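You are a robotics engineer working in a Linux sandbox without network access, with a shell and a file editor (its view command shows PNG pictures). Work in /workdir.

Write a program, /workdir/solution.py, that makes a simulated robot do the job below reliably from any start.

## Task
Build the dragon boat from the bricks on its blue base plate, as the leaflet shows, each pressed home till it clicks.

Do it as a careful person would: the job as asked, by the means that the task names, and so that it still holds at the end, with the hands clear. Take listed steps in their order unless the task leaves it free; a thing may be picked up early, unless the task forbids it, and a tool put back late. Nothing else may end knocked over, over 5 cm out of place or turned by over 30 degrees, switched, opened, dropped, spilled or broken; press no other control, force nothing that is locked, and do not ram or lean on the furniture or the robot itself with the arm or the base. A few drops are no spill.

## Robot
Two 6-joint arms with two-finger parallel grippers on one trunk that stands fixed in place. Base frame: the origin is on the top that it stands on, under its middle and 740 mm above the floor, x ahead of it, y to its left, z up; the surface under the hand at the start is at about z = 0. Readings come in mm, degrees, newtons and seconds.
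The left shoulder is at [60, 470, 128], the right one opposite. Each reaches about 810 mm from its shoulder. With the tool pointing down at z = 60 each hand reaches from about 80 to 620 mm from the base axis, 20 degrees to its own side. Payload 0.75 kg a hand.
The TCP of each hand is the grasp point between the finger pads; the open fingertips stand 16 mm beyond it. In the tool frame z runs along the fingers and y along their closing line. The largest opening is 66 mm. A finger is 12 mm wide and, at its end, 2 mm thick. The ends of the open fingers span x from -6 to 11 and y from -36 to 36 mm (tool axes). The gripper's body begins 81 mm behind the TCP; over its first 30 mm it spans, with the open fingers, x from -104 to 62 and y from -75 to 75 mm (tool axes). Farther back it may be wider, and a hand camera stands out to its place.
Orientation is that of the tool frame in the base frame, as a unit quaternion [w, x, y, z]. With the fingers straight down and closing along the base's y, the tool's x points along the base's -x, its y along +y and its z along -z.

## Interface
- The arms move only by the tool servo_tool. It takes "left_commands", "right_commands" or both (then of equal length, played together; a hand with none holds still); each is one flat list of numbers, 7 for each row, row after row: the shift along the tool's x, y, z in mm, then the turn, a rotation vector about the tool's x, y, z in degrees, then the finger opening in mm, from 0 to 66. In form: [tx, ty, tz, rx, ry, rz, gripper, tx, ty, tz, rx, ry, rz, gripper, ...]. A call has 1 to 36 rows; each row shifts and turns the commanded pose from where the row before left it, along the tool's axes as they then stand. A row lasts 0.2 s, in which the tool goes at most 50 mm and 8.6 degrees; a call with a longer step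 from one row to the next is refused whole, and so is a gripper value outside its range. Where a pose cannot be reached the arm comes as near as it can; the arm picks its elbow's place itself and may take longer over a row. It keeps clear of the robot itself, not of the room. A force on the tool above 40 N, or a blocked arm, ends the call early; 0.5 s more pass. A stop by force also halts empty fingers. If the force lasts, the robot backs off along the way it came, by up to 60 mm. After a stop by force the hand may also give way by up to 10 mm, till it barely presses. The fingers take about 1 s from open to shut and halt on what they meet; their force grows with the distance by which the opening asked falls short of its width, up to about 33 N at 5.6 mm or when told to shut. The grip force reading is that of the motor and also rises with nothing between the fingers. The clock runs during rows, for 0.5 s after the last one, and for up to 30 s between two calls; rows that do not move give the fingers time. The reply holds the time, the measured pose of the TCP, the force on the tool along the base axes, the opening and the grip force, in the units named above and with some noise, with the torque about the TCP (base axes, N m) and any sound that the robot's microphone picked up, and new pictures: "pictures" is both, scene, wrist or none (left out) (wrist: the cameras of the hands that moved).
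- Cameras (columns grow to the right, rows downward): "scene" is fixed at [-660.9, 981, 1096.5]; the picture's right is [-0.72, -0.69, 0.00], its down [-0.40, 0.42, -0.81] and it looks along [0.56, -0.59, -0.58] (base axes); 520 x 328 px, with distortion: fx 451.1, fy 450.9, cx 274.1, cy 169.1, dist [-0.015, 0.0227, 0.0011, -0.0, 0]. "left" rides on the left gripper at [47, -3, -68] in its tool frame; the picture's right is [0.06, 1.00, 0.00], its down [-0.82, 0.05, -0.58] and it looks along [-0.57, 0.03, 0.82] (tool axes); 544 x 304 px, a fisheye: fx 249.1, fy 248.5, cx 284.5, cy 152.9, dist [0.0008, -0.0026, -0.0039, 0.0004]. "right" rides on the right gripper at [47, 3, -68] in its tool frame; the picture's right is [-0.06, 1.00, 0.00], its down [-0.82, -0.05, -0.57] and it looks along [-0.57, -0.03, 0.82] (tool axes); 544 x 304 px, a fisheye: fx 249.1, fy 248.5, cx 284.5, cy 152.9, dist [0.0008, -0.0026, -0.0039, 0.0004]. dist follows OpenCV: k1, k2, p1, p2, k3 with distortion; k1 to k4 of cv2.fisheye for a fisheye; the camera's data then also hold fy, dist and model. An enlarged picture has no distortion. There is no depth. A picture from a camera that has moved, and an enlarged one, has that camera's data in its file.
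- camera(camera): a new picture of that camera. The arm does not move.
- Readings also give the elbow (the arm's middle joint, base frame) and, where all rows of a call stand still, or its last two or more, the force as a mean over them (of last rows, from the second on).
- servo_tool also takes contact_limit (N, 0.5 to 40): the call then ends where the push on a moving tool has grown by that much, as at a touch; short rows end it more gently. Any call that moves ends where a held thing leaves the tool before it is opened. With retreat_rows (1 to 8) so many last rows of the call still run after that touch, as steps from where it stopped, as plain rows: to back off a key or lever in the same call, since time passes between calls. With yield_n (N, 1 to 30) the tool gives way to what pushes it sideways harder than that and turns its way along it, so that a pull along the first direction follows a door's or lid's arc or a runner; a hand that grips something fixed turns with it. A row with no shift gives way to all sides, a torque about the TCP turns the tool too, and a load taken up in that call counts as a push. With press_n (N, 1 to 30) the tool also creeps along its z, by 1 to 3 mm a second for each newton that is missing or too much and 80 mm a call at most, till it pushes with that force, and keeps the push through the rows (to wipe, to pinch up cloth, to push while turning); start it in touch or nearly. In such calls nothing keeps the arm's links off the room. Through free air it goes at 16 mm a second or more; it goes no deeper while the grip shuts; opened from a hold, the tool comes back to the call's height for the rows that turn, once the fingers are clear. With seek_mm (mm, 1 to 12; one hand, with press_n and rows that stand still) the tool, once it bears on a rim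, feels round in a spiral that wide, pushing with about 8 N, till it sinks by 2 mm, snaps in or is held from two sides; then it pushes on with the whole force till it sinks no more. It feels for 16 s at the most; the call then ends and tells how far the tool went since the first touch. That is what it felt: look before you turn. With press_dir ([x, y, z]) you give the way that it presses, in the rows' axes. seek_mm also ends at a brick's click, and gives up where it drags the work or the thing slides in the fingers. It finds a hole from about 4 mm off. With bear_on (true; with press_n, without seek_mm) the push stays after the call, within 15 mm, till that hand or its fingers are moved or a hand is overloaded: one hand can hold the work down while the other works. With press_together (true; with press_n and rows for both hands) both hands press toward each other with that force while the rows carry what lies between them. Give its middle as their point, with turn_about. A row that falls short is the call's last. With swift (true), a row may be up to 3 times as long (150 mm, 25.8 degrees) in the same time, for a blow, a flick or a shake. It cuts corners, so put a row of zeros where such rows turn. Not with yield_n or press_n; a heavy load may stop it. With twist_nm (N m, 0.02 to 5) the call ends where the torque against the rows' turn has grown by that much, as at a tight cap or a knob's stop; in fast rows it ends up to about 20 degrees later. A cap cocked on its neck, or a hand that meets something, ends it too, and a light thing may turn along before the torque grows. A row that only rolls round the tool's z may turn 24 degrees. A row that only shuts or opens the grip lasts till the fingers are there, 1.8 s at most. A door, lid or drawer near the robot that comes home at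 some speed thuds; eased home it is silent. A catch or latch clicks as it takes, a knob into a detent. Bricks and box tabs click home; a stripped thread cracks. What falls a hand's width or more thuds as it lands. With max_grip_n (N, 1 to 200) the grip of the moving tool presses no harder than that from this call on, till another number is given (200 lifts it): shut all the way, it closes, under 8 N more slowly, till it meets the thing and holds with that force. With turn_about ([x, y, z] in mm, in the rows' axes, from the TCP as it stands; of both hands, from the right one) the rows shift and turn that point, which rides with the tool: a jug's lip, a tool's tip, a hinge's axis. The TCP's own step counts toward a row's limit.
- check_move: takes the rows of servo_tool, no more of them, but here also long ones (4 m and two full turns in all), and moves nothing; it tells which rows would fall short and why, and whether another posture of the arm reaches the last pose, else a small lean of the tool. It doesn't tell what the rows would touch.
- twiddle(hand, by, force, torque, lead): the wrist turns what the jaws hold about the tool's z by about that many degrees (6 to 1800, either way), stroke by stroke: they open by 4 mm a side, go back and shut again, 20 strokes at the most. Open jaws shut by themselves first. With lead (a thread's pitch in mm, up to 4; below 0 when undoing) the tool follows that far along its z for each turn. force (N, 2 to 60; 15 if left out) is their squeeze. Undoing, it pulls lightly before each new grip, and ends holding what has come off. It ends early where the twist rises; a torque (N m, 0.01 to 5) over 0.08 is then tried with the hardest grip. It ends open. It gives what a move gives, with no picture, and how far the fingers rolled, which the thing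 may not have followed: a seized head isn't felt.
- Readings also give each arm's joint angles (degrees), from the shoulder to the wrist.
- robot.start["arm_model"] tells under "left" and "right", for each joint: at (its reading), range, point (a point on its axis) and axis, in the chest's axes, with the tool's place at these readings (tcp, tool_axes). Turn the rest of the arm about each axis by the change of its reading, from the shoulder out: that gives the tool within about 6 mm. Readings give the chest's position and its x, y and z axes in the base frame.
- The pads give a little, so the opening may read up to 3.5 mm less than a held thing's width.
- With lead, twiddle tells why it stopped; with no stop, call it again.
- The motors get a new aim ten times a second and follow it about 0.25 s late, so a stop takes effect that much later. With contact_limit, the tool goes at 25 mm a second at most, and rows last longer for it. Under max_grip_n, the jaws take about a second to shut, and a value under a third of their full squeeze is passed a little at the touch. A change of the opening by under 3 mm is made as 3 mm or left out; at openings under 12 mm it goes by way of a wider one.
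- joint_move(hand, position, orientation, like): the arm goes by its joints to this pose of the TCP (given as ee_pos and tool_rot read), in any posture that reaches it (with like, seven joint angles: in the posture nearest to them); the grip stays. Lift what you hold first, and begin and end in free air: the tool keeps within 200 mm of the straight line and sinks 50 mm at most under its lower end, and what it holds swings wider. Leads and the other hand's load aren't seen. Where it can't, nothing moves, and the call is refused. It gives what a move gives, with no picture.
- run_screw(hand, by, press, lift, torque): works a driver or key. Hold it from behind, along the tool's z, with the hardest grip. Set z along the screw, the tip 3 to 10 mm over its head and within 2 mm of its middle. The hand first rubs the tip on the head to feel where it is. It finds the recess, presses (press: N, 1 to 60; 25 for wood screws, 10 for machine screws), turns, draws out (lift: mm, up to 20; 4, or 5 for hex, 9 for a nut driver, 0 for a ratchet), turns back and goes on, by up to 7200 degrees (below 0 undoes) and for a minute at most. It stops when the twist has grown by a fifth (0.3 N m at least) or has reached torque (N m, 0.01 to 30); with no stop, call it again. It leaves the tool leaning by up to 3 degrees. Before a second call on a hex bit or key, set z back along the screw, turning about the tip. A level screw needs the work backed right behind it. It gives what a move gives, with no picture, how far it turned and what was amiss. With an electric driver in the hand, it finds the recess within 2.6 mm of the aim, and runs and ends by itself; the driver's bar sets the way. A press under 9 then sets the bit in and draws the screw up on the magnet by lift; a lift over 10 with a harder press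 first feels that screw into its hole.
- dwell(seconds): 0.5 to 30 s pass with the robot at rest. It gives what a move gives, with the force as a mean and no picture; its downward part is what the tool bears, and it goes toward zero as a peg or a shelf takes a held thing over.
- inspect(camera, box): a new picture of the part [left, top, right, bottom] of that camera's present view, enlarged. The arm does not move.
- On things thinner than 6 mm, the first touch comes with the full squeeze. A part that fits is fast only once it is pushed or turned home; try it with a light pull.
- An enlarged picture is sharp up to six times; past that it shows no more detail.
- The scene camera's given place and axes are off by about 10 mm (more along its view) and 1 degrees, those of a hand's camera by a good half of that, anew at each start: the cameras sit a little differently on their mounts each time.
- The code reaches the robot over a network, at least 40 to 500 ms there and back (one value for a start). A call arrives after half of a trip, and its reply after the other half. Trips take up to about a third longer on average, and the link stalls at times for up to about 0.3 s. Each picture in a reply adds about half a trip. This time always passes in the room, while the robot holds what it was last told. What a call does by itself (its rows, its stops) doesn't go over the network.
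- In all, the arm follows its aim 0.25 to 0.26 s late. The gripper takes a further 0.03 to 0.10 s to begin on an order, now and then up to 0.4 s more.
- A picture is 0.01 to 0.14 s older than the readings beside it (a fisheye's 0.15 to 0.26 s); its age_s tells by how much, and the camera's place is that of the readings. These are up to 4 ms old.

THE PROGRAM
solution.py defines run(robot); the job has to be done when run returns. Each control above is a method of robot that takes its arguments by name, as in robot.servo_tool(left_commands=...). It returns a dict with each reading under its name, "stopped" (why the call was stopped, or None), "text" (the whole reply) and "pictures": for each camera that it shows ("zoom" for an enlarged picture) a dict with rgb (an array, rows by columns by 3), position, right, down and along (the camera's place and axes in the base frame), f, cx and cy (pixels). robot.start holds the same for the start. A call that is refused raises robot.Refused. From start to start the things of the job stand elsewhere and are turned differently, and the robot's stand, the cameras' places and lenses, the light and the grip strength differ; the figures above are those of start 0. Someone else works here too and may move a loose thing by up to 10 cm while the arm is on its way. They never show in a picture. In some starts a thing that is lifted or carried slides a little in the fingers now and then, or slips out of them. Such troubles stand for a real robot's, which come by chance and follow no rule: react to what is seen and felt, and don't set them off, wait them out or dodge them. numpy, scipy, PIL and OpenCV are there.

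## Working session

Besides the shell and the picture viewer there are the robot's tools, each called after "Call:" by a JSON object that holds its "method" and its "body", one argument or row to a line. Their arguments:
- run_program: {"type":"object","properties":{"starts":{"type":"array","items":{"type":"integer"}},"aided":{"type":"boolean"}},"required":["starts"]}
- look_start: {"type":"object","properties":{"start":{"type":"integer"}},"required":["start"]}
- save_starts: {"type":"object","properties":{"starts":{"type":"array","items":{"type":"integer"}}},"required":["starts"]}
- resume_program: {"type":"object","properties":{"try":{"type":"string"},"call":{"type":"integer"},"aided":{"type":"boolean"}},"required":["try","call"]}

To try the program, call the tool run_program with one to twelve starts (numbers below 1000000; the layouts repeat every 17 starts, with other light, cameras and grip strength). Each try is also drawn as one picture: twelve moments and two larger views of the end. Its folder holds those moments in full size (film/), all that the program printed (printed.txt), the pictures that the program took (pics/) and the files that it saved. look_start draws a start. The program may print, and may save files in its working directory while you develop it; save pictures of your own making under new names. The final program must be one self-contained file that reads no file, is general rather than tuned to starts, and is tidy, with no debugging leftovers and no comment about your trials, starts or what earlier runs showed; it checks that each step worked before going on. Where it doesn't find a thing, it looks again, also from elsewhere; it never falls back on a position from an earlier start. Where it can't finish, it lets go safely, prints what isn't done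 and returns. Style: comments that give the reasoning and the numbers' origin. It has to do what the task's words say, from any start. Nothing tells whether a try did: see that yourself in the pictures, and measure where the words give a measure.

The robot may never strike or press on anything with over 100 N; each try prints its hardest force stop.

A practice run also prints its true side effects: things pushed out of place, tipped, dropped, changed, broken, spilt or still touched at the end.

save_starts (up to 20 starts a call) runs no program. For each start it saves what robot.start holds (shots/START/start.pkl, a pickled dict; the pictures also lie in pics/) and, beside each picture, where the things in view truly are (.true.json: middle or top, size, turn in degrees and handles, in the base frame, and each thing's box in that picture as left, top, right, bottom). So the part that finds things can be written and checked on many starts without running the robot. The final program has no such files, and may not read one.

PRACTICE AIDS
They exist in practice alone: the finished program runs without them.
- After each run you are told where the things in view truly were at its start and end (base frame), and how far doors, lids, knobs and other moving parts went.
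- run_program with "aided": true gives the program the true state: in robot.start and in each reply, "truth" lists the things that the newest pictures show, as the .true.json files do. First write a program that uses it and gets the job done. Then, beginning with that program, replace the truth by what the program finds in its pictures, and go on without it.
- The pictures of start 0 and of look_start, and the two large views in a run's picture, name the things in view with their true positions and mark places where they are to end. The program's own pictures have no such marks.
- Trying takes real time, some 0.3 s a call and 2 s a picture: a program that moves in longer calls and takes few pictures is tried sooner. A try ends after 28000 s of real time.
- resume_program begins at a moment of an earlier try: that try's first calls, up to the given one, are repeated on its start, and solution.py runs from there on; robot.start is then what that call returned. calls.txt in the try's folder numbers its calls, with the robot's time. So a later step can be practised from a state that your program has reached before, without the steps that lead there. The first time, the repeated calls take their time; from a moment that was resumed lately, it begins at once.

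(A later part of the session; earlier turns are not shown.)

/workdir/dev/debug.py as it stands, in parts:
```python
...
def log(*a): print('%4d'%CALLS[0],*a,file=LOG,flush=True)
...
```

```bash
cd /workdir && cat dev/src/80_builder.py dev/src/90_run.py
```

```text
# ---------------------------------------------------------------- building
# Looks that cover the mat and its surroundings; each takes in about 300 mm.
SURVEY = [np.array([x, side * y, MAT]) for side in (1, -1)
          for x, y in ((190, 70), (190, 210), (230, 350), (400, 350), (400, 210), (400, 70))]
# (distance, yaw, tilt) of the looks at the plate that tell the arms' errors: they work every joint.
CALIBRATION_VIEWS = ((270, 0, (0, 0)), (230, 60, (0, 0)), (230, -60, (0, 0)), (230, 0, (18, 0)), (230, 0, (-18, 0)),
                     (240, 20, (0, -20)), (230, -20, (0, 15)), (240, 120, (0, -10)), (240, -120, (0, -10)))
# Where, from a brick's place (mm along and across the boat), successive presses begin.
PRESS_STARTS = ((0, 0), (0, 0), (1.5, 0), (-1.5, 0), (0, 1.2), (0, -1.2))


class Unfinished(Exception):
    """The job cannot be carried on."""


def off_by(T, goal):
    """How far a pose is from its goal. A degree counts as a millimetre, as it moves the end of a long
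    brick nearly that much; height matters less."""
    return norm(six(inverse(goal) @ T) * [1, 1, 0.6, 1, 1, 1])


class Builder:
    def __init__(self, robot):
        self.scene = Scene()
        self.arms = [Arm(robot, 'left'), Arm(robot, 'right')]

    # ------------------------------------------------------------ getting about

    def go(self, arm, goal):
        """Moves to a pose, as low as leaves 12 mm between the hand, its load and all that is known."""
        points, skip = hand_points(max(arm.grip, arm.opening)), None
        if arm.load:
            points = np.vstack([points, apply(arm.load.T, arm.load.kind.points[::3])])
            skip = self.scene.boat if arm.load.kind is self.scene.boat else None
        routes = []
        for height in np.arange(min(arm.tool[2, 3], goal[2, 3]), 330, 8):
            up, over = (shift(z=max(0, height - T[2, 3])) @ T for T in (arm.tool, goal))
            routes.append((min(self.scene.room([up] + arm.line(up, over, 80), points, skip).min(), 12), up, over))
            if routes[-1][0] == 12:
                break
        _, up, over = max(routes, key=lambda route: round(route[0]))
        for T in (up, over, goal):
            if off_by(arm.tool, T) > 3:
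                arm.move(T)

    def park(self, arm):
        home = flat(260, 340 * arm.sign, 220, 0) @ DOWN
        if off_by(arm.tool, home) > 40:
            self.go(arm, home)

    def travel(self, arm, goal):
        """Only one arm is over the work at a time."""
        self.park(next(other for other in self.arms if other is not arm))
        self.go(arm, goal)

    def nearest(self, point):
        return min(self.arms, key=lambda arm: (not arm.load, norm(point - arm.shoulder)))

    # ------------------------------------------------------------ looking

    def look_at(self, arm, target, distance=260, yaw=0, tilt=(0, 0)):
        """A wide picture of the target, or None if the arm has no safe pose for it."""
        for T in arm.viewpoints(target, distance, yaw, tilt):
            if arm.reaches(T) and T[2, 3] > 90 and self.scene.room([T], hand_points(66))[0] > 20:
                self.travel(arm, T)
                return arm.look(WIDE)
        return None

    def find_boat(self):
        """Looks for the plate where it last was, then all over the mat, following any blue that shows."""
        scene = self.scene
        for target in ([] if scene.plate is None else [scene.plate[:3, 3]]) + SURVEY:
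            for _ in range(2):
                picture = self.look_at(self.nearest(target), target, 290)
                if picture is None:
                    break
                if scene.note_boat(picture):
                    return picture
                blue = np.argwhere(has_colour(picture.rgb, 'blue') & (picture.free > 0))[:, ::-1]
                if len(blue) < 2000:
                    break
                target = np.median(picture.on_level(blue, MAT), 0)
                if scene.plate is not None:
                    scene.plate = pose(scene.plate[:3, :3], target)
        raise Unfinished('the base plate is not to be found')

    def calibrate(self):
        """Works out each camera's mount from its fingers, and the joints' errors from looks at the plate."""
        for arm in self.arms:
            self.park(arm)
            for distance in (230, 180, 280, 200):
                self.look_at(arm, SURVEY[1] * [1.5, arm.sign, 1], distance)
                if find_fingers(arm):
                    break
            else:
                raise Unfinished(f'the {arm.side} camera does not show its fingers')
        self.find_boat()
        sightings = []
        for arm, view in itertools.product(self.arms, CALIBRATION_VIEWS):
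            picture = self.look_at(arm, self.scene.plate[:3, 3], *view)
            if picture and self.scene.note_boat(picture):
                sightings.append((arm, arm.joints, inverse(picture.eye) @ self.scene.plate))
                self.scene.plate, worst = solve_arms(self.arms, [sightings])
            elif picture:
                self.find_boat()
        if any(sum(seer is arm for seer, _, _ in sightings) < 3 for arm in self.arms):
            raise Unfinished('the base plate does not show well enough to calibrate the arms')
        if worst > 3:
            # The plate was moved between two of the looks, or one of them misled: find out which.
            groupings = ([[sightings[:n], sightings[n:]] for n in range(1, len(sightings))]
                         + [[sightings[:n] + sightings[n + 1:]] for n in range(len(sightings))])
            solve_arms(self.arms, min(groupings, key=lambda series: solve_arms(self.arms, series)[1]))
            self.find_boat()

    def survey(self):
        pictures = []
        for target in SURVEY[::-1]:
            picture = self.look_at(self.nearest(target), target)
            if picture:
                self.scene.note_bricks(picture)
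                pictures.append(picture)
        self.scene.mat = find_mat(pictures)
        return pictures

    def search(self, kind):
        self.survey()

    # ------------------------------------------------------------ handling

    def take(self, hold):
        """Closes in on a part, looking again at each stage, and grips and lifts it."""
        arm, part, T, grip = hold.arm, hold.part, hold.T, hold.grip
        scene, kind = self.scene, part.kind
        width = width_in(kind, grip)
        arm.grip = 66
        self.travel(arm, T @ grip @ shift(z=-45))
        found = [like(X, kind, T) for _, X, _ in recognise(arm.look(CLOSE), [kind], T[2, 3])]
        found = [X for X in found if off_by(X, T) < 20]
        if found:
            T = found[0]
        arm.grip = opening_for(scene, T @ grip, width, part)[0]
        for height in (45, 24, 0):
            for _ in range(3):
                if height < 45:
                    arm.move(T @ grip @ shift(z=-height), 60, within=0.9)
                T, quality = fit_in_place(arm.look(CLOSE), kind, T, (3, 3, 3, 3, 3, 3))
                if quality < 0.55:
                    scene.loose.remove(part)
                    raise Mishap(f'the {kind.name} is not where it was seen')
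                part.T = T
                if height == 45 or off_by(arm.tool, T @ grip @ shift(z=-height)) < 1.5:
                    break
            else:
                if off_by(arm.tool, T @ grip @ shift(z=-height)) > 4:
                    raise Mishap(f'the fingers do not get down to the {kind.name}')
        # Closing centres the part and squares it to the pads; the rest of its offset stays.
        offset = six(inverse(arm.tool) @ T @ grip) * [1, 0, 1, 0, 1, kind.form == 'round']
        arm.set_grip(0)
        scene.loose.remove(part)
        arm.load = Part(kind, nudge(offset) @ inverse(grip))
        if abs(arm.opening + 1.5 - width) > 3.5:    # the pads give by about 1.5 mm
            raise Mishap(f'the fingers did not close properly on the {kind.name}')
        arm.move(shift(z=ABOVE) @ arm.tool, 80)
        arm.look(CLOSE)

    def let_go(self, arm, play=12):
        """Opens by that much and rises clear. Returns what was held, with its pose in the base frame."""
        part, arm.load = Part(arm.load.kind, arm.tool @ arm.load.T), None
        arm.set_grip(min(arm.opening + 1.5 + play, 66))
        arm.move(arm.tool @ shift(z=-ABOVE), 60)
        return part

    def put_down(self, arm, berth):
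        spot = choose_spot(self.scene, self.arms, arm, berth)
        if spot is None:
            raise Unfinished(f'there is no room to put down the {arm.load.kind.name}')
        self.travel(arm, shift(z=ABOVE) @ spot @ inverse(arm.load.T))
        picture = arm.look(CLOSE)
        self.scene.note_bricks(picture)
        arm.move(spot @ inverse(arm.load.T), 60)
        self.scene.loose.append(self.let_go(arm, 8))
        self.scene.note_bricks(arm.look(CLOSE))

    def line_up(self, arm, place, within):
        """Brings the load to a pose on the plate by eye: one picture shows both, so the arm's errors drop out."""
        for _ in range(4):
            arm.move(self.scene.plate @ place @ inverse(arm.load.T), 60, within=0.7 * within)
            miss = off_by(self.watch(arm), place)
            if miss < within or not fit_to_press(arm.load.kind, inverse(arm.load.T)):
                break
        if miss > 3 * within:
            raise Mishap(f'the {arm.load.kind.name} does not line up with its place')

    def watch(self, arm):
        """The load's pose on the plate, from a new picture."""
        if not self.scene.note_boat(arm.look(CLOSE)):
            raise Mishap('the boat is not where it was seen')
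        return inverse(self.scene.plate) @ arm.tool @ arm.load.T

    def find_studs(self, arm, slot):
        """Sets the load on the studs and slides it till it drops onto them. Returns whether it has."""
        arm.touch_down(self.scene.plate @ shift(z=STUD_H) @ slot)
        for attempt in range(5):
            off = self.watch(arm) @ inverse(slot)
            way = apply(off, slot[:3, 3]) - slot[:3, 3]
            # The studs' rounded tops let it drop by 0.9 mm when it is within about 0.7 mm of its place.
            if way[2] < STUD_H - 0.45 and norm(way[:2]) < 0.7:
                return True
            if norm(way[:2]) > 4 or attempt == 4:
                break
            if way[2] > STUD_H + 0.5 or norm(way[:2]) < 0.3:
                arm.touch_down(self.scene.plate @ shift(z=STUD_H - 0.9) @ slot)
            else:
                # Friction on the studs holds it back by up to a millimetre, and going too far does no harm.
                arm.rub(-self.scene.plate[:3, :2] @ (way[:2] + 1.3 * unit(way[:2])), -heading(off))
        arm.ease()
        return False

    def press_home(self, arm):
        scene = self.scene
        kind, slot = scene.todo[0]
        # A brick that rubs its neighbour on the way down shoves the light plate about: keep 2 mm off.
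        beside = scene.bricks.holds([apply(slot, kind.corners)[:, 0].min() - 2, 0, slot[2, 3] + kind.height / 2])
        start = shift(x=2.0 * beside) @ slot
        self.travel(arm, shift(z=ABOVE) @ scene.plate @ start @ inverse(arm.load.T))
        self.watch(arm)
        if beside:
            self.line_up(arm, shift(z=ABOVE - 3) @ start, 1.8)
        for _ in range(4):
            self.line_up(arm, shift(z=STUD_H + 3) @ start, 1.8)
            if self.find_studs(arm, slot):
                break
        else:
            raise Mishap(f'the {kind.name} does not find its studs')
        for force in (12, 18, 24, 29, 33):
            heard = arm.push(scene.plate @ slot, force)
            off = six(inverse(slot) @ self.watch(arm))
            if heard:
                break
        arm.ease()
        if not heard:
            raise Mishap(f'the {kind.name} does not go home')
        self.watch(arm)
        self.let_go(arm, 3.5 if kind is BROWN else 12)
        scene.add_built()
        self.watch_built(arm)

    def watch_built(self, arm):
        picture = arm.look(CLOSE)
        self.scene.note_boat(picture)
        kind, slot = self.scene.built[-1]
        T, quality = fit_in_place(picture, kind, self.scene.plate @ slot, (3, 3, 3, 3, 3, 3))
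        return six(inverse(self.scene.plate @ slot) @ T), quality

    def carry_plate(self, berth):
        """Lifts the bare plate by its middle studs and lays it at the berth."""
        scene = self.scene
        berth = like(berth, BASE, scene.plate)
        grips = [grip_at((0, 0, PLATE_H + 0.8), yaw) for yaw in range(0, 360, 90)]
        options = [(arm, grip) for arm in self.arms for grip in grips
                   if all(can_work(arm, T @ grip) and scene.room([T @ grip], hand_points(62), scene.boat)[0] > 5
                          for T in (scene.plate, berth))]
        arm, grip = min(options, key=lambda o: abs(o[0].backward(berth @ o[1])[5]) + norm(scene.plate[:3, 3] - o[0].shoulder))
        arm.grip = 61
        self.travel(arm, scene.plate @ grip @ shift(z=-45))
        for height in (45, 10, 10, 0, 0):
            arm.move(scene.plate @ grip @ shift(z=-height), 60, within=0.8)
            if not scene.note_boat(arm.look(CLOSE)):
                raise Mishap('the plate is not where it was seen')
        arm.set_grip(0)
        held = inverse(arm.tool) @ scene.plate
        arm.move(shift(z=15) @ arm.tool, 40)
        scene.note_boat(arm.look(CLOSE))
        arm.move(shift(z=15) @ berth @ inverse(held), 60)
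        arm.move(berth @ inverse(held), 40)
        arm.set_grip(62)
        arm.move(shift(z=45) @ arm.tool, 60)
        scene.plate = berth
        self.find_boat()
        scene.plate = like(scene.plate, BASE, turn(z=-90))

    # ------------------------------------------------------------ the job

    def step(self):
        """Does the one thing that is due next, going by what is held and where things were last seen."""
        scene = self.scene
        kind, slot = scene.todo[0]
        berth = scene.plate if lies_well(scene, scene.plate) else choose_berth(scene)
        holder = next((arm for arm in self.arms if arm.load), None)
        if holder:
            if (berth is scene.plate and holder.load.kind is kind
                    and can_press(holder, kind, inverse(holder.load.T), berth @ slot)):
                self.press_home(holder)
            else:
                self.put_down(holder, berth)
        elif berth is not scene.plate:
            if in_the_way(scene, berth):
                self.take(choose_hold(scene, self.arms, in_the_way(scene, berth)))
            else:
                self.carry_plate(berth)
        else:
            if len(scene.of_kind(kind)) < scene.wanted(kind):
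                self.search(kind)
            hold = choose_hold(scene, self.arms, scene.of_kind(kind), berth @ slot)
            if hold is None:
                raise Unfinished(f'no {kind.name} is to be found within reach')
            self.take(hold)

    def recover(self):
        for arm in self.arms:
            if arm.tool[2, 3] < 200:
                arm.back_off()
            if arm.load and arm.opening < 8:
                arm.load = None
                arm.set_grip(66)
        self.find_boat()

    def build(self):
        self.calibrate()
        self.survey()
        tries = 0
        while self.scene.todo:
            left, tries = len(self.scene.todo), tries + 1
            if tries > 16:
                raise Unfinished(f'the {self.scene.todo[0][0].name} could not be put in its place')
            try:
                self.step()
            except Mishap as mishap:
                print(f'Trying again: {mishap}.')
                self.recover()
            tries *= len(self.scene.todo) == left


def run(robot):
    builder = Builder(robot)
    try:
        builder.build()
        print('The dragon boat is built.')
    except Unfinished as reason:
        print(f'Not finished: {reason}.')
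    for arm in builder.arms:
        builder.park(arm)
```

```bash
cd /workdir && cat dev/debug.py dev/mk.sh dev/lib.py dev/show.py dev/sum.py dev/lg.sh dev/exp/lim.py; ls dev dev/exp tmp runs | head -150
```

```text
# ---- development only
import pickle, time, functools
np.set_printoptions(precision=1, suppress=True, linewidth=250)
LOG=open('log.txt','w'); B=[None]; NPIC=[0]; PICS=[]; CALLS=[0]
def log(*a): print('%4d'%CALLS[0],*a,file=LOG,flush=True)
def hook(cls,name,before=None,after=None):
    f=getattr(cls,name) if cls else globals()[name]
    def g(*a,**k):
        if before: before(*a,**k)
        try: r=f(*a,**k)
        except (Mishap,Unfinished) as e:
            if not hasattr(e,'logged'): e.logged=1; log('  !!',name,e)
            raise
        if after: after(r,*a,**k)
        return r
    setattr(cls,name,g) if cls else globals().__setitem__(name,g)
def extra(r): return [l[:170] for l in r['text'].split('\n') if not l.startswith(('left_','right_','chest','clock','left joints','right joints','stops so far'))]
class Counted:
    def __init__(s,r): s._r=r; s.start=r.start; s.Refused=r.Refused
    def __getattr__(s,n):
        f=getattr(s._r,n)
        def g(**k): CALLS[0]+=1; return f(**k)
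        return g
_init=Builder.__init__
def init(s,robot): _init(s,Counted(robot)); B[0]=s
Builder.__init__=init
def sent(r,arm,aims,**o):
    x=extra(arm.reply)
    if (x and x!=['heard: click']) or o: log('   send',o,'t%.0f'%arm.reply['clock'],'F',arm.reply[arm.side+'_wrist_force'],'g',arm.opening,x)
hook(Arm,'send',after=sent)
_P=Picture.__init__
def pinit(s,shot): _P(s,shot); s.n=CALLS[0]; PICS.append(s); del PICS[:-3]
Picture.__init__=pinit
def keep(p):
    sc=B[0].scene; arm=p.arm
    cv2.imwrite('p%04d.jpg'%p.n,p.rgb[...,::-1],[1,96])
    META[p.n]=dict(f=p.f,c=p.centre,eye=p.eye,tool=arm.tool,mount=arm.mount,opening=arm.opening,side=arm.side,plate=sc.plate,built=len(sc.built),load=arm.load and (arm.load.kind.name,arm.load.T),loose=[(q.kind.name,q.T) for q in sc.loose],mat=sc.mat)
META={}
def looked(p,arm,box,**k): p.arm=arm; keep(p)
hook(Arm,'look',after=looked)
Q=[0,0]
def tracked(q,arm,p): Q[0]=q
hook(Arm,'track_load',after=tracked)
_fip=fit_in_place
def fit_in_place(p,shape,T,spread,**o):
    r=_fip(p,shape,T,spread,**o); Q[1]=r[1]; return r
def inhand(arm):
    g=inverse(arm.load.T); return np.r_[apply(g,TIP)-grip_point(arm.load.kind),np.degrees(g[:2,2])]
hook(Builder,'watch',after=lambda r,s,arm:log('    rel',six(inverse(s.scene.todo[0][1])@r),'hand',inhand(arm),'q %.2f %.2f'%tuple(Q),'plate',six(s.scene.plate)[[0,1,2,5]]))
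hook(Builder,'watch_built',after=lambda r,s,arm:log('  BUILT',len(s.scene.built),r[0],'%.2f'%r[1]))
hook(Builder,'take',before=lambda s,h:log('take',h.arm.side,h.part.kind.name,six(h.T),'grip',six(h.grip@shift(*TIP)@DOWN)),after=lambda r,s,h:log('    held',inhand(h.arm),'q %.2f'%Q[0],'g',h.arm.opening))
hook(Builder,'press_home',before=lambda s,a:log('press',a.side,a.load.kind.name))
hook(Builder,'put_down',before=lambda s,a,b:log('put_down',a.side,a.load.kind.name))
hook(Builder,'carry_plate',before=lambda s,b:log('carry_plate',six(s.scene.plate),six(b)),after=lambda r,s,b:log('  plate',six(s.scene.plate)))
hook(Builder,'calibrate',after=lambda r,s:log('calibrated',six(s.scene.plate),[a.offsets for a in s.arms]))
hook(Builder,'survey',after=lambda r,s:log('survey',len(s.scene.loose),'missing',[k.name for k in KINDS if len(s.scene.of_kind(k))<s.scene.wanted(k)]))
hook(Builder,'search',before=lambda s,k:log('search',k.name))
hook(Builder,'find_boat',after=lambda r,s:log('find_boat',six(s.scene.plate)))
import os
LIMIT=[20,2500,5]
NM=[0]
hook(Builder,'recover',before=lambda s:NM.__setitem__(0,NM[0]+1))
def brake(s):
    if os.path.exists('/workdir/STOP') or NM[0]>LIMIT[2] or len(s.scene.built)>=LIMIT[0] or s.arms[0].reply['clock']>LIMIT[1]: raise Unfinished('stopped for development')
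hook(Builder,'step',before=brake)
def pushed(r,arm,goal,force): log('   push',force,r or '','F',arm.reply[arm.side+'_wrist_force'],'dq',np.round(10*(arm.joints+arm.offsets-arm.backward(goal@inverse(arm.load.T)))).astype(int),'t%.0f'%arm.reply['clock'])
hook(Arm,'rub',before=lambda a,w,y:log('   rub',w[:2],'%.1f'%y))
hook(Arm,'touch_down',after=lambda r,a,g:log('   touch','F',a.reply[a.side+'_wrist_force']))
hook(Arm,'push',after=pushed)
_run=run
def run(robot):
    t=time.process_time()
    try: _run(robot)
    finally: pickle.dump(META,open('meta.pkl','wb')); log('cpu %.0f'%(time.process_time()-t))
#!/bin/bash
# mk.sh [experiment.py]: builds solution.py from the sources (+ debugging + experiment)
cd /workdir
if [ "$1" = final ]; then cat dev/src/*.py > solution.py; else cat dev/src/*.py dev/debug.py $1 > solution.py; fi
python -c "import ast;ast.parse(open('solution.py').read())"
import glob,pickle,sys,time,json
exec(''.join(open(f).read() for f in sorted(glob.glob('/workdir/dev/src/[1-8]*.py'))))
sys.path.insert(0,'/workdir/dev')
from mont import mont
np.set_printoptions(precision=2,suppress=True,linewidth=200)
def draw(pic,items,scale=1,crop=None,gamma=0.8):
    im=np.clip((pic.rgb[...,::-1]/255.)**gamma*255,0,255).astype(np.uint8)
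    im=cv2.resize(im,None,fx=scale,fy=scale,interpolation=cv2.INTER_CUBIC); allp=[]
    for it in items:
        sh,T=it[:2]; idx=visible_edges(pic,sh,T); uv=(pic.project(apply(T,sh.points[idx]))+0.5)*scale-0.5; allp.append(uv)
        for u in uv: cv2.circle(im,tuple((u*16).astype(int)),10,(255,0,255) if getattr(sh,'colour','')not in('red','blue') else (0,255,255),-1,cv2.LINE_AA,4)
    if crop:
        uv=np.vstack(allp); a=np.maximum(uv.min(0)-crop,0).astype(int); b=(uv.max(0)+crop).astype(int); im=im[a[1]:b[1],a[0]:b[0]]
    return im
KN={k.name:k for k in KINDS+(BASE,)}
def load(run,n):
    """Picture n of a run, with its record and a Scene as it then was."""
    if run not in METAS: METAS[run]=pickle.load(open('/workdir/runs/%s/meta.pkl'%run,'rb'))
    m=METAS[run][n]; e=m['eye']
    p=Picture(dict(rgb=cv2.imread('/workdir/runs/%s/p%04d.jpg'%(run,n))[...,::-1].copy(),f=m['f'],cx=m['c'][0],cy=m['c'][1],right=e[:3,0],down=e[:3,1],along=e[:3,2],position=e[:3,3]))
    for side in (1,-1): p.cover(apply(inverse(m['mount']),np.vstack([finger_corners(m['opening'],side,b) for b in (0,60)])))
    sc=Scene(); sc.plate=m['plate']; sc.mat=m['mat']; sc.loose=[Part(KN[k],T) for k,T in m['loose']]
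    for _ in range(m['built']): sc.add_built()
    return p,m,sc
METAS={}
def show(run,n,scale=1):
    p,m,sc=load(run,n); E=inverse(p.eye)
    items=[(q.kind,E@q.T) for q in sc.loose]+([(sc.boat,E@sc.plate)] if sc.plate is not None else [])
    if m['load'] and m['load'][0] in KN: items.append((KN[m['load'][0]],inverse(m['mount'])@m['load'][1]))
    im=draw(p,items,scale); cv2.putText(im,'%s %d'%(run,n),(5,20),0,0.6,(0,0,255),2); return im
# show.py cols size run:n,n ...
import sys; sys.path.insert(0,'/workdir/dev')
from lib import *
mont([show(a.split(':')[0],int(n)) for a in sys.argv[3:] for n in a.split(':')[1].split(',')],int(sys.argv[1]),int(sys.argv[2]))
import sys,re,glob
for d in sorted(glob.glob('runs/%s*'%sys.argv[1])):
    out=[];cur=None;print(d[5:],end=': ')
    for l in open(d+'/log.txt'):
        w=l.split()
        if len(w)<2: continue
        if w[1]=='take': out.append('\n  ' if 0 else '')
        if w[1]=='press': out.append(' %s:%s'%(w[0],w[2][0].upper()))
        if w[1]=='touch': out.append('t')
        if w[1]=='rub': out.append('r')
        if w[1]=='push': out.append('p'+(w[2] if 'click' in l else '')+('POP' if 'pop' in l else ''))
        if w[1]=='BUILT': out.append('#%s'%w[2]+('' if float(w[-1])>0.75 else '(q%s)'%w[-1]))
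        if w[1]=='!!': out.append(' [%s !%s]'%(w[0],' '.join(w[3:])[-26:]))
        if w[1] in('put_down','carry_plate','search','right_up','stand_up'): out.append(' <%s %s>'%(w[0],w[1]))
        if w[1]=='send': out.append(' {%s %s}'%(w[0],l[l.rindex('[')+1:].strip()[:60]))
        if w[1]=='cpu': out.append(' cpu'+w[2])
    print(''.join(out))
#!/bin/bash
# lg.sh RUN [from] [to]: compact log
sed -E "s/\{'press_n': ([0-9]+), 'seek_mm': ([0-9.]+)\}/seek/; s/'the (left|right) tool went since the first touch: /went/; s/, 'stopped in row [0-9]+ \((left|right) hand\): (.{14})[^']*'/ STOP \2/; s/ +/ /g; s/\[ /[/g" /workdir/runs/$1/log.txt | awk -v a=${2:-0} -v b=${3:-99999} '$1>=a && $1<=b'
LIMIT[:]=[20,2300,2]
dev:
base.py
debug.py
dims.py
exp
kin.py
lg.sh
lib.py
mk.sh
mont.py
show.py
src
sum.py
v0.py

dev/exp:
cal.py
common.py
geo.py
lim.py
press1.py
press2.py
rest.py
settle.py
stairs.py
survey.py

runs:
002_start2
003_start2
004_start7
005_start0
005_start2
005_start7
006_start7
007_start1
007_start11
007_start4
007_start7
007_start8
007_start9
008_start0
008_start10
008_start12
008_start13
008_start14
008_start15
008_start16
008_start2
008_start3
008_start5
008_start6
009_start0
010_start0
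010_start7
011_start0
012_start0
013_start0
014_start0
015_start0
016_start0
016_start1
016_start2
016_start3
016_start4
016_start5
016_start6
016_start7
016_start8
017_start11
017_start16
017_start5
017_start7
017_start9
018_start0
019_start0
019_start2
019_start3
019_start5
020_start0
020_start10
020_start2
020_start3
020_start5
020_start6

tmp:
C.npy
a.png
a0.png
a1.png
b.png
bias.py
c.py
c2.py
col.py
dim2.py
ff.py
fing.py
geo.py
k.py
kk.py
m.py
m_left.png
m_right.png
m_scene.png
maps.pkl
p.py
rec.py
res.py
rub.py
s.py
s2.py
t.py
```

```bash
cd /workdir && python dev/sum.py 020; dev/lg.sh 020_start6 | sed -n 1,110p
```

```text
020_start0:  98:Ltpp18#1 130:Rtrrp12#2 169:Ltrrrrtrrrrtrrrttrrrppp24#3 259:Ltp12#4 285:Rtrrppp24#5 337:Rtrp12#6 382:Rtrrp12#7 427:Rtrp12#8 459:Ltrrrrtrpppp {494 'stopped in row 4 (left hand): the force on the tool passed }p [496 !2x2 brick does not go home] 501:Ltrp12#9 539:Ltrp12#10 577:Ltrp12#11 615:Rtrrpppp {636 'stopped in row 3 (right hand): the force on the tool passed}p [638 !2x2 brick does not go home] 643:Rtrpppp {662 'stopped in row 6 (right hand): the force on the tool passed}p [664 !2x2 brick does not go home] cpu39
020_start10:  99:Ltrppp24#1 140:Rtrp12#2 187:Ltpp18#3 237:Rtrrrppp24#4 292:Rtppp24#5 <343 put_down> 383:Rttp12#6 448:Rtp12#7 483:Rtrrp12#8 516:Ltrp12#9 546:L [550 !t is not where it was seen] 555:L [559 !t is not where it was seen] 564:L [568 !t is not where it was seen] cpu33
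020_start2:  110:Ltrpp18#1 167:Rtrrrrtrrp12#2 233:Ltrrpp18#3 279:Rtrrppppp [307 !2x4 brick does not go home] 311:Rtrrrrpp18#4 361:Rtrrrppp24#5 419:Rtrrppp24#6 461:Rtrrrrtrrrrtrrrrp12#7(q0.18) {551 'heard: pop']} 553:Rtrrrrp12#8 598:Ltrp12#9 628:Ltpp18#10 <679 put_down> 702:Rtrp12#11 749:Rtrpppp29#12 787:Ltpp18#13 823:Lttp12#14 860:Ltp12#15 <904 put_down> 934:Rtrrrppp24#16 974:Ltpppp {991 'stopped in row 4 (left hand): the force on the tool passed }p [993 !1x2 brick does not go home] 998:Ltrrrr [1028 !t is not where it was seen] cpu59
020_start3:  [91 !k is not where it was seen] <96 search> 144:Ltpp18#1 180:Rtrp12#2 226:Ltppp24#3 264:Ltrp12#4 310:Rtrrtppp24#5 360:Rtrrpppp29#6 423:Rtrp12#7 480:Rtp12#8 510:Ltp12#9 539:Ltrp12#10 580:Ltrp12#11 639:Rtrppppp [662 !2x2 brick does not go home] [704 !e plate is not to be found] cpu45
020_start5:  105:Ltrpp18#1 142:Rtp12#2 176:Ltrppp24#3 233:Ltrrrrp12#4 274:Rtrppp24#5 318:Rtrpp18#6 358:Rtrrrrp12#7 406:Rtp12 {419 'heard: pop']}#8 442:Ltrp12#9 473:Ltp12#10 503:Ltp12#11 534:Rtrrrrtrppppp [581 !2x2 brick does not go home] 586:Rtppppp [606 !2x2 brick does not go home] 611:Rtrrrrttrrrtrppppp [672 !2x2 brick does not go home] cpu38
020_start6:  <78 carry_plate> 120:Ltrppp24#1 154:Rtrrrrtrrrrtrp12#2 223:Ltppp24#3 277:Rtrtrpp18#4 316:Rtrppp24#5 [356 !k is not where it was seen] <361 search> 419:Rtrrpp18#6 458:Rtrp12#7 498:Rtrp12#8 527:Ltp12#9 552:Ltp12#10 580:Ltrrrrtrp12#11 630:Rtrppp24#12 667:Ltrrpppp {687 'stopped in row 8 (left hand): the force on the tool passed }p [689 !2x2 slope does not go home] 694:Ltrpp18#13 729:Ltp12#14 763:Ltpp18#15 798:Ltp12#16 832:Ltp12#17 869:Ltrp12#18 904:Rtrp {917 'heard: click, pop', ]}p18POP#19 935:Rtrp12#20 cpu53
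 13 find_boat [199.8 23.9 7.5 1.1 -2. -92.9]
 53 calibrated [188.5 33.2 8.8 0. 0.1 -92.9] [array([0.9, -0.1, -0. , -2.1, 2. , 0.7]), array([1.1, 0.4, 0.1, -2.6, 1.1, 0.4])]
 78 survey 20 missing []
 78 carry_plate [188.5 33.2 8.8 0. 0.1 -92.9] [195. 20. 9. 0. 0. -90.]
 104 find_boat [194.3 19.4 8.9 -0.2 0. -90.3]
 104 plate [194.3 19.4 8.9 -0.2 0. -90.3]
 104 take left red 2x4 brick [251.3 194.4 8. 0. -0.2 92.8] grip [0. 0. 7. 0. -0. 180.]
 120 held [-0.6 0.2 -0.2 -0.4 0.2] q 0.90 g 30.4
 120 press left red 2x4 brick
 123 rel [-1.6 1.8 27.6 -0. 0.1 -0.2] hand [-0.6 0.1 -0.3 -0.5 0.1] q 0.92 0.95 plate [194.5 18.8 8.8 -90.2]
 126 rel [0.5 0.4 7. 0. 0.1 0.4] hand [-0.6 0.1 -0.3 -0.5 0.1] q 0.92 0.93 plate [194.7 18.6 8.9 -90.2]
 127 touch F [-0.2, -0.2, 6.7]
 128 rel [0.1 1. 4.1 0.1 0.2 0.3] hand [-0.6 0.1 -0.3 -0.5 0.1] q 0.93 0.94 plate [194.7 18.8 8.9 -90.3]
 128 rub [-2.3 0.1] -0.3
 130 rel [-0.3 -0. 3.2 -0.1 0.4 -0. ] hand [-0.6 0.1 -0.3 -0.4 0.1] q 0.93 0.93 plate [194.8 18.7 8.8 -90.3]
 131 push 12 F [-1.1, 3.0, 19.0] dq [-1 -2 -3 2 8 -2] t294
 132 rel [-0.2 -0. 2.7 0. 0.3 -0.1] hand [-0.6 0.1 -0.3 -0.4 0.1] q 0.93 0.93 plate [194.8 18.8 8.8 -90.3]
 133 push 18 F [-0.1, 1.6, 22.6] dq [-1 -3 -1 2 5 -2] t296
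 134 rel [-0.2 -0. 2.3 0.1 0.2 -0.1] hand [-0.6 0.1 -0.3 -0.4 0.1] q 0.94 0.93 plate [194.7 18.8 8.7 -90.3]
 135 push 24 {'click'} F [0.4, 0.4, 24.6] dq [-1 0 -1 2 3 -2] t299
 136 rel [-0.2 -0. -0.1 0. 0.3 -0. ] hand [-0.6 0.1 -0.4 -0.3 0.1] q 0.94 0.93 plate [194.7 18.7 8.7 -90.3]
 138 rel [-0.2 -0. -0.1 0. 0.3 -0. ] hand [-0.6 0.1 -0.4 -0.3 0.1] q 0.95 0.93 plate [194.7 19.3 8.8 -90.3]
 141 BUILT 1 [-0.1 0. -0.1 0. 0.1 -0. ] 0.95
 141 take right red 2x2 brick [307.5 -151.1 6.2 0.2 0.5 92.3] grip [0. 0. 7. 0. -0. 0.]
 154 held [-1.4 0.4 0.6 -0.3 -0.1] q 0.85 g 30.4
 154 press right red 2x2 brick
 159 rel [3.4 2.2 30.2 0.3 -0.1 -0.2] hand [-1.4 0.4 0.7 -0.3 0.2] q 0.87 0.96 plate [194.3 20.1 8.9 -90.2]
 161 rel [3.5 1.3 27.1 -0. -0.2 -0.2] hand [-1.4 0.4 0.7 -0.3 0.3] q 0.88 0.96 plate [194.3 20.3 8.9 -90.2]
 163 rel [2.7 1.5 26.7 -0.1 -0.1 -0.2] hand [-1.4 0.5 0.7 -0.3 0.3] q 0.89 0.96 plate [194.2 20.2 9. -90.2]
 165 rel [2. 1.6 7.3 0.2 -0. -0.1] hand [-1.4 0.5 0.7 -0.3 0.4] q 0.84 0.97 plate [194. 20.3 9.2 -90.2]
 166 touch F [-1.5, -6.5, 3.3]
 167 rel [0.3 1.6 3.9 0.2 0. -0. ] hand [-1.4 0.5 0.7 -0.3 0.4] q 0.83 0.97 plate [194. 20.3 9.1 -90.2]
 167 rub [-2.9 0.6] 0.0
 169 rel [-0.1 1. 4. -0.1 0.3 -0. ] hand [-1.3 0.5 0.6 -0.2 0.5] q 0.84 0.97 plate [194.1 20.5 9.1 -90.2]
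 169 rub [-2.3 -0.3] 0.0
 171 rel [0.1 0.8 3.9 -0.2 -0. -0. ] hand [-1.4 0.5 0.7 -0.3 0.4] q 0.86 0.97 plate [193.7 20.5 9.1 -90.2]
 171 rub [-2.1 0.1] 0.0
 173 rel [0. 0.8 3.8 -0.2 -0.1 0.1] hand [-1.4 0.5 0.7 -0.4 0.5] q 0.84 0.97 plate [193.7 20.6 9.1 -90.2]
 173 rub [-2.1 0.1] -0.1
 175 rel [0. 0.8 3.8 -0.2 -0.2 0.1] hand [-1.5 0.5 0.7 -0.5 0.5] q 0.86 0.97 plate [193.8 20.6 9. -90.2]
 179 rel [1.7 1. 7.6 0.1 0.4 -0.2] hand [-1.4 0.5 0.7 -0.2 0.5] q 0.82 0.97 plate [194.1 20.7 8.8 -90.2]
 180 touch F [-2.6, -8.8, 2.4]
 181 rel [1.3 0.9 3.8 0.2 -0.7 0.3] hand [-1.5 0.5 0.8 -0.6 0.4] q 0.87 0.97 plate [194.2 20.7 9.2 -90.2]
 181 rub [-1.6 2.4] -0.3
 183 rel [0.1 0.9 3.9 0.1 -0.2 0.3] hand [-1.4 0.5 0.7 -0.4 0.5] q 0.84 0.97 plate [194. 20.6 8.9 -90.2]
 183 rub [-2.2 0.1] -0.3
 185 rel [0.1 0.9 3.9 -0.1 -0.2 0.2] hand [-1.5 0.5 0.7 -0.6 0.5] q 0.85 0.97 plate [193.9 20.9 9.1 -90.2]
 185 rub [-2.2 0.2] -0.2
 187 rel [0.1 0.9 3.8 -0.2 -0.1 0.1] hand [-1.5 0.5 0.7 -0.5 0.5] q 0.86 0.97 plate [193.8 20.8 8.8 -90.2]
 187 rub [-2.2 0.1] -0.1
 189 rel [-0. 0.8 3.9 -0.4 0. -0. ] hand [-1.4 0.5 0.7 -0.4 0.5] q 0.84 0.96 plate [193.8 21. 8.9 -90.2]
 193 rel [2.1 1.6 7.6 0.2 0.3 0.1] hand [-1.4 0.5 0.7 -0.4 0.4] q 0.83 0.97 plate [194. 20.9 9.1 -90.2]
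 194 touch F [-1.4, -8.1, 0.8]
 195 rel [0.9 0. 4. -0. 0. 0.1] hand [-1.3 0.5 0.6 -0.1 0.4] q 0.85 0.97 plate [193.9 20.9 8.9 -90.2]
 195 rub [-0. 2.2] -0.1
 197 rel [0.4 -0. 3.1 -0. -0.2 0.1] hand [-1.4 0.5 0.7 -0.5 0.5] q 0.86 0.97 plate [193.8 21.6 9.1 -90.2]
 198 push 12 {'click'} F [-0.3, -2.3, 10.5] dq [1 1 -2 0 0 0] t389
 199 rel [0.7 -0. -0.4 0.3 -0.4 0.1] hand [-1.7 0.5 0.9 -1. 0.3] q 0.82 0.97 plate [194.2 22.7 8.8 -90.1]
 201 rel [0.6 0. -0.5 0.4 -0.2 0.1] hand [-1.6 0.5 0.9 -0.7 0.3] q 0.82 0.97 plate [194.4 22.7 8.9 -90.1]
 204 BUILT 2 [-0.2 0. 0.1 0.1 0.9 0.1] 0.89
 204 take left red 2x4 brick [308.8 195.5 7.7 -0.1 0.2 -91.2] grip [0. 0. 7. 0. -0. 0.]
 223 held [0.4 -0.2 0.2 0.1 0. ] q 0.86 g 30.4
 223 press left red 2x4 brick
 227 rel [1.4 1.8 29.1 0.2 0.1 0.2] hand [0.5 -0.1 0.1 0.2 0. ] q 0.91 0.96 plate [195. 22.1 8.9 -90.2]
 233 rel [1.7 -0.1 26.5 -0. 0. -0.1] hand [0.4 -0.1 0.1 0.2 0.1] q 0.91 0.96 plate [195.3 22.1 8.9 -90.2]
 236 rel [3. 0.1 8.1 0.1 -0.4 0.1] hand [0.4 -0.1 0.1 0.2 0. ] q 0.90 0.96 plate [195.1 22.2 8.8 -90.2]
 237 touch F [0.6, -2.8, 0.0]
 238 rel [0.2 0. 3.4 0. 0.4 -0. ] hand [0.4 -0.1 0.1 0.2 0. ] q 0.93 0.93 plate [195.1 24.6 8.8 -90.2]
 239 push 12 F [0.5, -2.9, 17.4] dq [-1 -2 -1 0 2 -1] t459
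 240 rel [0.3 0. 2.6 0.2 -0.2 -0.1] hand [0.4 -0.1 0.1 0.2 0. ] q 0.93 0.94 plate [194.9 24.2 8.9 -90.2]
 241 push 18 F [-1.7, 4.1, 20.6] dq [-1 -2 -1 2 3 -2] t462
 242 rel [0.3 0. 2.5 0.2 -0.1 -0.1] hand [0.4 -0.1 0.1 0.2 0. ] q 0.94 0.94 plate [194.8 24.1 8.9 -90.2]
 243 push 24 {'click'} F [-0.6, -1.1, 24.9] dq [-1 0 0 2 -1 -2] t464
 244 rel [0.1 0. -0. 0.1 -0.2 -0.1] hand [0.5 -0.1 -0.1 -0. 0.1] q 0.92 0.92 plate [195. 24.3 8.7 -90.2]
 246 rel [0.2 0. -0.1 0.1 -0.2 -0.1] hand [0.5 -0.1 -0. -0. 0.1] q 0.93 0.92 plate [195.2 24.4 8.8 -90.2]
 249 BUILT 3 [-0. 0. 0. 0.2 0.1 -0.1] 0.92
 249 take right yellow 2x4 brick [291.4 -289.6 6.9 -0. 0.1 -79.1] grip [0. 0. 7. 0. -0. 180.]
 277 held [0.8 -0.5 1.1 -0. 0.1] q 0.86 g 30.4
 277 press right yellow 2x4 brick
 280 rel [1.3 2.4 18.2 0.8 -1.2 -0. ] hand [0.8 -0.4 1.1 -0.1 -0.1] q 0.91 0.91 plate [194.1 24.5 8.9 -90.1]
 286 rel [-0.5 0. 6.5 -0.2 -0. 0.1] hand [0.8 -0.5 1.1 -0. -0.2] q 0.91 0.93 plate [193.9 23.2 9.1 -90.2]
 287 touch F [-2.0, -7.0, -2.4]
 288 rel [2.5 -0.5 3.8 -0. -0.2 0.1] hand [0.8 -0.5 1.1 0.1 -0.2] q 0.90 0.93 plate [194. 22.7 9.4 -90.2]
 288 rub [0.8 3.8] -0.1
 290 rel [-1.5 -0.5 6.2 0.2 0.7 0.2] hand [0.8 -0.5 1.1 0. -0.2] q 0.91 0.94 plate [194.3 23.3 9. -90.2]
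 291 touch F [-0.6, -0.6, 3.6]
 292 rel [0.5 -1.3 3.9 -0.1 0.1 0.2] hand [0.8 -0.5 1.1 0.1 -0.2] q 0.90 0.95 plate [194.1 23.3 9.1 -90.2]
 292 rub [2.5 1. ] -0.2
 294 rel [-0.3 0.1 3.1 0.2 0.1 0.1] hand [0.8 -0.5 1.1 0.1 -0.3] q 0.90 0.95 plate [194.2 23.5 8.9 -90.1]
 295 push 12 F [-2.1, -5.6, 12.4] dq [1 -1 -2 -1 -2 0] t546
 296 rel [-0.3 0.1 2.1 0.2 0.2 0. ] hand [0.8 -0.5 1.1 0.1 -0.2] q 0.91 0.94 plate [193.9 23.5 8.8 -90.1]
 297 push 18 {'click'} F [-1.4, -4.6, 16.6] dq [0 0 1 -1 -6 1] t548
 298 rel [-0.2 0.1 -0.1 0. 0.3 0. ] hand [0.8 -0.5 1. -0.2 -0.2] q 0.91 0.94 plate [193.9 24. 8.9 -90.1]
 300 rel [-0.2 0.1 -0.2 0. 0.3 0. ] hand [0.8 -0.5 1. -0.2 -0.2] q 0.90 0.95 plate [194.3 23.8 9.1 -90.1]
 303 BUILT 4 [-0.2 0. -0.3 0. 0.2 0. ] 0.91
 303 take right yellow 2x4 brick [417.7 -194.7 4.6 1.1 0.4 148.6] grip [0. 0. 7. 0. -0. 180.]
 316 held [-0.4 -0.4 1. 0.2 -0.1] q 0.89 g 30.4
 316 press right yellow 2x4 brick
 320 rel [2.3 0.8 31.3 0.4 -0.2 -0.1] hand [-0.5 -0.3 1. 0.1 0.1] q 0.93 0.90 plate [194.3 23.7 8.9 -90.1]
 324 rel [2.9 0.4 27.4 0.2 -0. -0.1] hand [-0.4 -0.4 1. 0. -0.1] q 0.92 0.89 plate [194.2 23.5 9. -90.1]
 326 rel [3.6 -0.4 7.6 -0.1 -0.2 0.4] hand [-0.4 -0.4 1. 0. -0.2] q 0.91 0.93 plate [194.2 23.5 9.1 -90.1]
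 327 touch F [-2.4, -7.5, 2.1]
 328 rel [1.4 0.2 4.2 0. -0.1 0.1] hand [-0.4 -0.5 1. 0.1 -0.3] q 0.93 0.94 plate [194. 23.8 9.2 -90.1]
 328 rub [-0.4 2.7] -0.1
 330 rel [-0.2 0. 3.3 -0. 0.3 0.1] hand [-0.4 -0.5 1. 0.1 -0.3] q 0.94 0.95 plate [194.4 25. 9. -90. ]
 331 push 12 F [-2.1, -5.1, 16.0] dq [0 -1 -3 1 1 -1] t604
 332 rel [-0.2 0. 2.7 -0. 0.2 0.1] hand [-0.4 -0.5 1.1 0. -0.3] q 0.93 0.95 plate [194.2 25.1 9.2 -90. ]
 333 push 18 F [0.1, 0.8, 19.8] dq [0 -1 -2 0 0 -1] t606
 334 rel [-0.2 0. 2.5 0. 0.2 0.1] hand [-0.4 -0.5 1. 0. -0.3] q 0.93 0.96 plate [194.2 25.1 9.2 -89.9]
 335 push 24 {'click'} F [-1.0, -1.9, 21.7] dq [0 2 -2 0 -2 0] t609
```

View /workdir/start0/pics/000_scene.png

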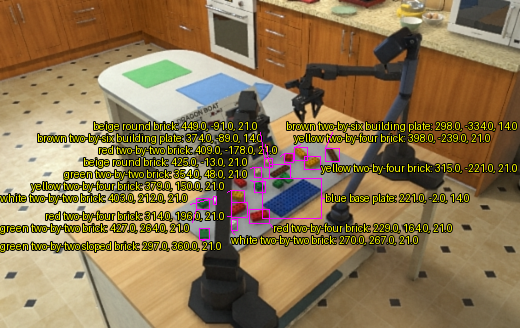

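```bash
cd /workdir && python - <<'E'
import re,glob
for d in sorted(glob.glob('runs/020*')):
    seq=[];name=''
    for l in open(d+'/log.txt'):
        w=l.split()
        if len(w)<2: continue
        if w[1]=='press': name=' '.join(w[2:5])
        if w[1]=='touch': seq=[]; F=re.findall(r'-?[\d.]+',l.split('F')[1])[2]; seq.append('T'+F)
        if w[1]=='rel':
            v=[float(x) for x in re.findall(r'-?[\d.]+',l.split('rel')[1].split('hand')[0])]
            seq.append('%.1f,%.1f,z%.1f'%tuple(v[:3]))
        if w[1]=='push': seq.append('P%s%s(%.0f)'%(w[2],'c' if 'click' in l else '',float(re.findall(r'-?[\d.]+',l.split(' F ')[1])[2])))
        if (w[1]=='!!' and 'home' in l) or (w[1]=='BUILT' and (sum(s[0]=='P' for s in seq)>3 or int(w[2])>=16)):
            k=[i for i,s in enumerate(seq) if s[0]=='P'][0]
            print(d[9:],w[1],w[2] if w[1]=='BUILT' else '',name,' '.join(seq[:2]+(['..',seq[k-1]] if k>2 else [])+seq[k:]))
E
```

```text
start0 !!  left green 2x2 T7.4 0.7,-0.0,z3.7 .. 0.7,0.0,z3.7 P12(20) 0.7,0.0,z3.7 P18(28) 0.7,0.1,z3.5 P24(34) 0.7,0.1,z3.4 P29(37) 0.6,0.1,z3.3 P33(-1) -0.4,0.1,z3.3
start0 !!  right green 2x2 T7.0 -0.5,0.6,z3.3 .. -0.4,0.6,z3.2 P12(19) -0.4,0.6,z3.2 P18(24) -0.5,0.6,z3.1 P24(31) -0.5,0.5,z3.1 P29(39) -0.5,0.5,z3.1 P33(0) -0.4,0.5,z3.1
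start0 !!  right green 2x2 T4.1 -0.7,1.3,z3.3 .. -0.6,0.4,z3.1 P12(18) -0.6,0.4,z3.2 P18(21) -0.6,0.4,z3.1 P24(32) -0.7,0.4,z3.1 P29(37) -0.7,0.4,z3.1 P33(-0) -0.6,0.4,z3.2
start2 !!  right yellow 2x4 T3.7 2.3,-0.0,z3.9 .. 0.5,0.5,z3.7 P12(14) 0.4,0.5,z3.7 P18(18) 0.4,0.5,z3.8 P24(27) 0.4,0.5,z3.7 P29(29) 0.4,0.5,z3.7 P33(31) 0.4,0.5,z3.7
start2 BUILT 12 right green 2x2 T4.0 0.5,1.8,z4.0 .. 0.4,0.3,z3.5 P12(15) -0.1,-0.1,z-0.2 P18(15) -0.1,-0.1,z-0.2 P24(26) -0.1,-0.1,z-0.2 P29c(27) -0.1,-0.1,z-0.3 -0.1,-0.1,z-0.4
start2 BUILT 16 right green 2x2 T7.2 0.4,0.8,z3.5 .. 0.4,0.6,z3.4 P12(18) 0.3,0.5,z3.4 P18(24) 0.3,0.6,z3.4 P24c(25) 0.6,-0.1,z-0.9 0.6,-0.1,z-0.9
start2 !!  left orange 1x2 T0.4 0.7,0.0,z2.9 P12(20) 0.5,-0.0,z2.7 P18(29) 0.5,-0.0,z2.6 P24(30) 0.5,-0.0,z2.5 P29(36) 0.5,0.0,z2.6 P33(1) 0.5,-0.0,z2.5
start3 BUILT 6 right yellow 2x4 T5.3 1.0,1.6,z3.9 .. 0.3,-0.0,z3.2 P12(17) 0.2,0.0,z-0.0 P18(23) 0.3,0.0,z-0.1 P24(27) 0.3,0.1,z-0.1 P29c(31) 0.3,0.0,z-0.2 0.2,0.1,z-0.1
start3 !!  right green 2x2 T5.2 1.6,0.2,z3.2 .. 0.7,0.0,z2.3 P12(12) 0.7,0.0,z-0.6 P18(19) 0.8,0.0,z-0.9 P24(22) 0.8,0.0,z-0.9 P29(29) 0.7,0.0,z-0.9 P33(33) 0.8,0.0,z-0.9
start5 !!  right green 2x2 T5.1 1.2,-1.1,z3.3 .. 0.1,-0.4,z3.1 P12(17) 0.1,-0.4,z3.2 P18(24) -0.0,-0.4,z3.2 P24(29) 0.0,-0.4,z3.2 P29(36) 0.0,-0.4,z3.1 P33(37) 0.1,-0.4,z3.1
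start5 !!  right green 2x2 T0.3 -0.2,0.2,z3.2 P12(19) -0.5,0.5,z3.1 P18(24) -0.6,0.5,z3.1 P24(29) -0.5,0.5,z3.1 P29(36) -0.5,0.5,z3.1 P33(39) -0.5,0.5,z3.1
start5 !!  right green 2x2 T2.5 0.0,-0.9,z4.2 .. 0.0,0.4,z3.1 P12(17) 0.0,0.4,z3.1 P18(23) -0.0,0.4,z3.1 P24(27) -0.0,0.4,z3.1 P29(36) -0.1,0.3,z3.1 P33(35) -0.1,0.3,z3.1
start6 !!  left green 2x2 T6.6 0.8,1.3,z3.7 .. 0.3,0.6,z3.6 P12(18) 0.4,0.7,z3.5 P18(23) 0.5,0.8,z3.5 P24(31) 0.4,0.8,z3.4 P29(36) 0.4,0.8,z3.5 P33(0) 0.4,0.7,z3.4
start6 BUILT 16 left green 2x2 T4.5 0.3,0.0,z2.7 P12c(13) 0.3,0.0,z-0.6 0.4,-0.0,z-0.6
start6 BUILT 17 left orange 1x2 T3.6 -0.2,-0.2,z2.4 P12c(13) -0.3,-0.3,z-1.1 -0.3,-0.3,z-1.1
start6 BUILT 18 left red 2x3 T9.8 -0.4,0.6,z3.6 .. 0.2,-0.2,z2.7 P12c(14) 0.5,-0.1,z-0.5 0.2,0.0,z-0.5
start6 BUILT 19 right green 2x3 T2.9 1.1,0.0,z3.3 .. 0.4,0.0,z3.0 P12(16) 0.5,0.0,z2.4 P18c(17) 0.9,0.1,z-0.2 0.8,0.1,z-0.1
start6 BUILT 20 right orange 1x2 T4.8 1.2,-0.2,z3.0 .. -0.2,-0.1,z2.3 P12c(14) -0.2,-0.3,z-1.3 -0.1,-0.4,z-1.2
```

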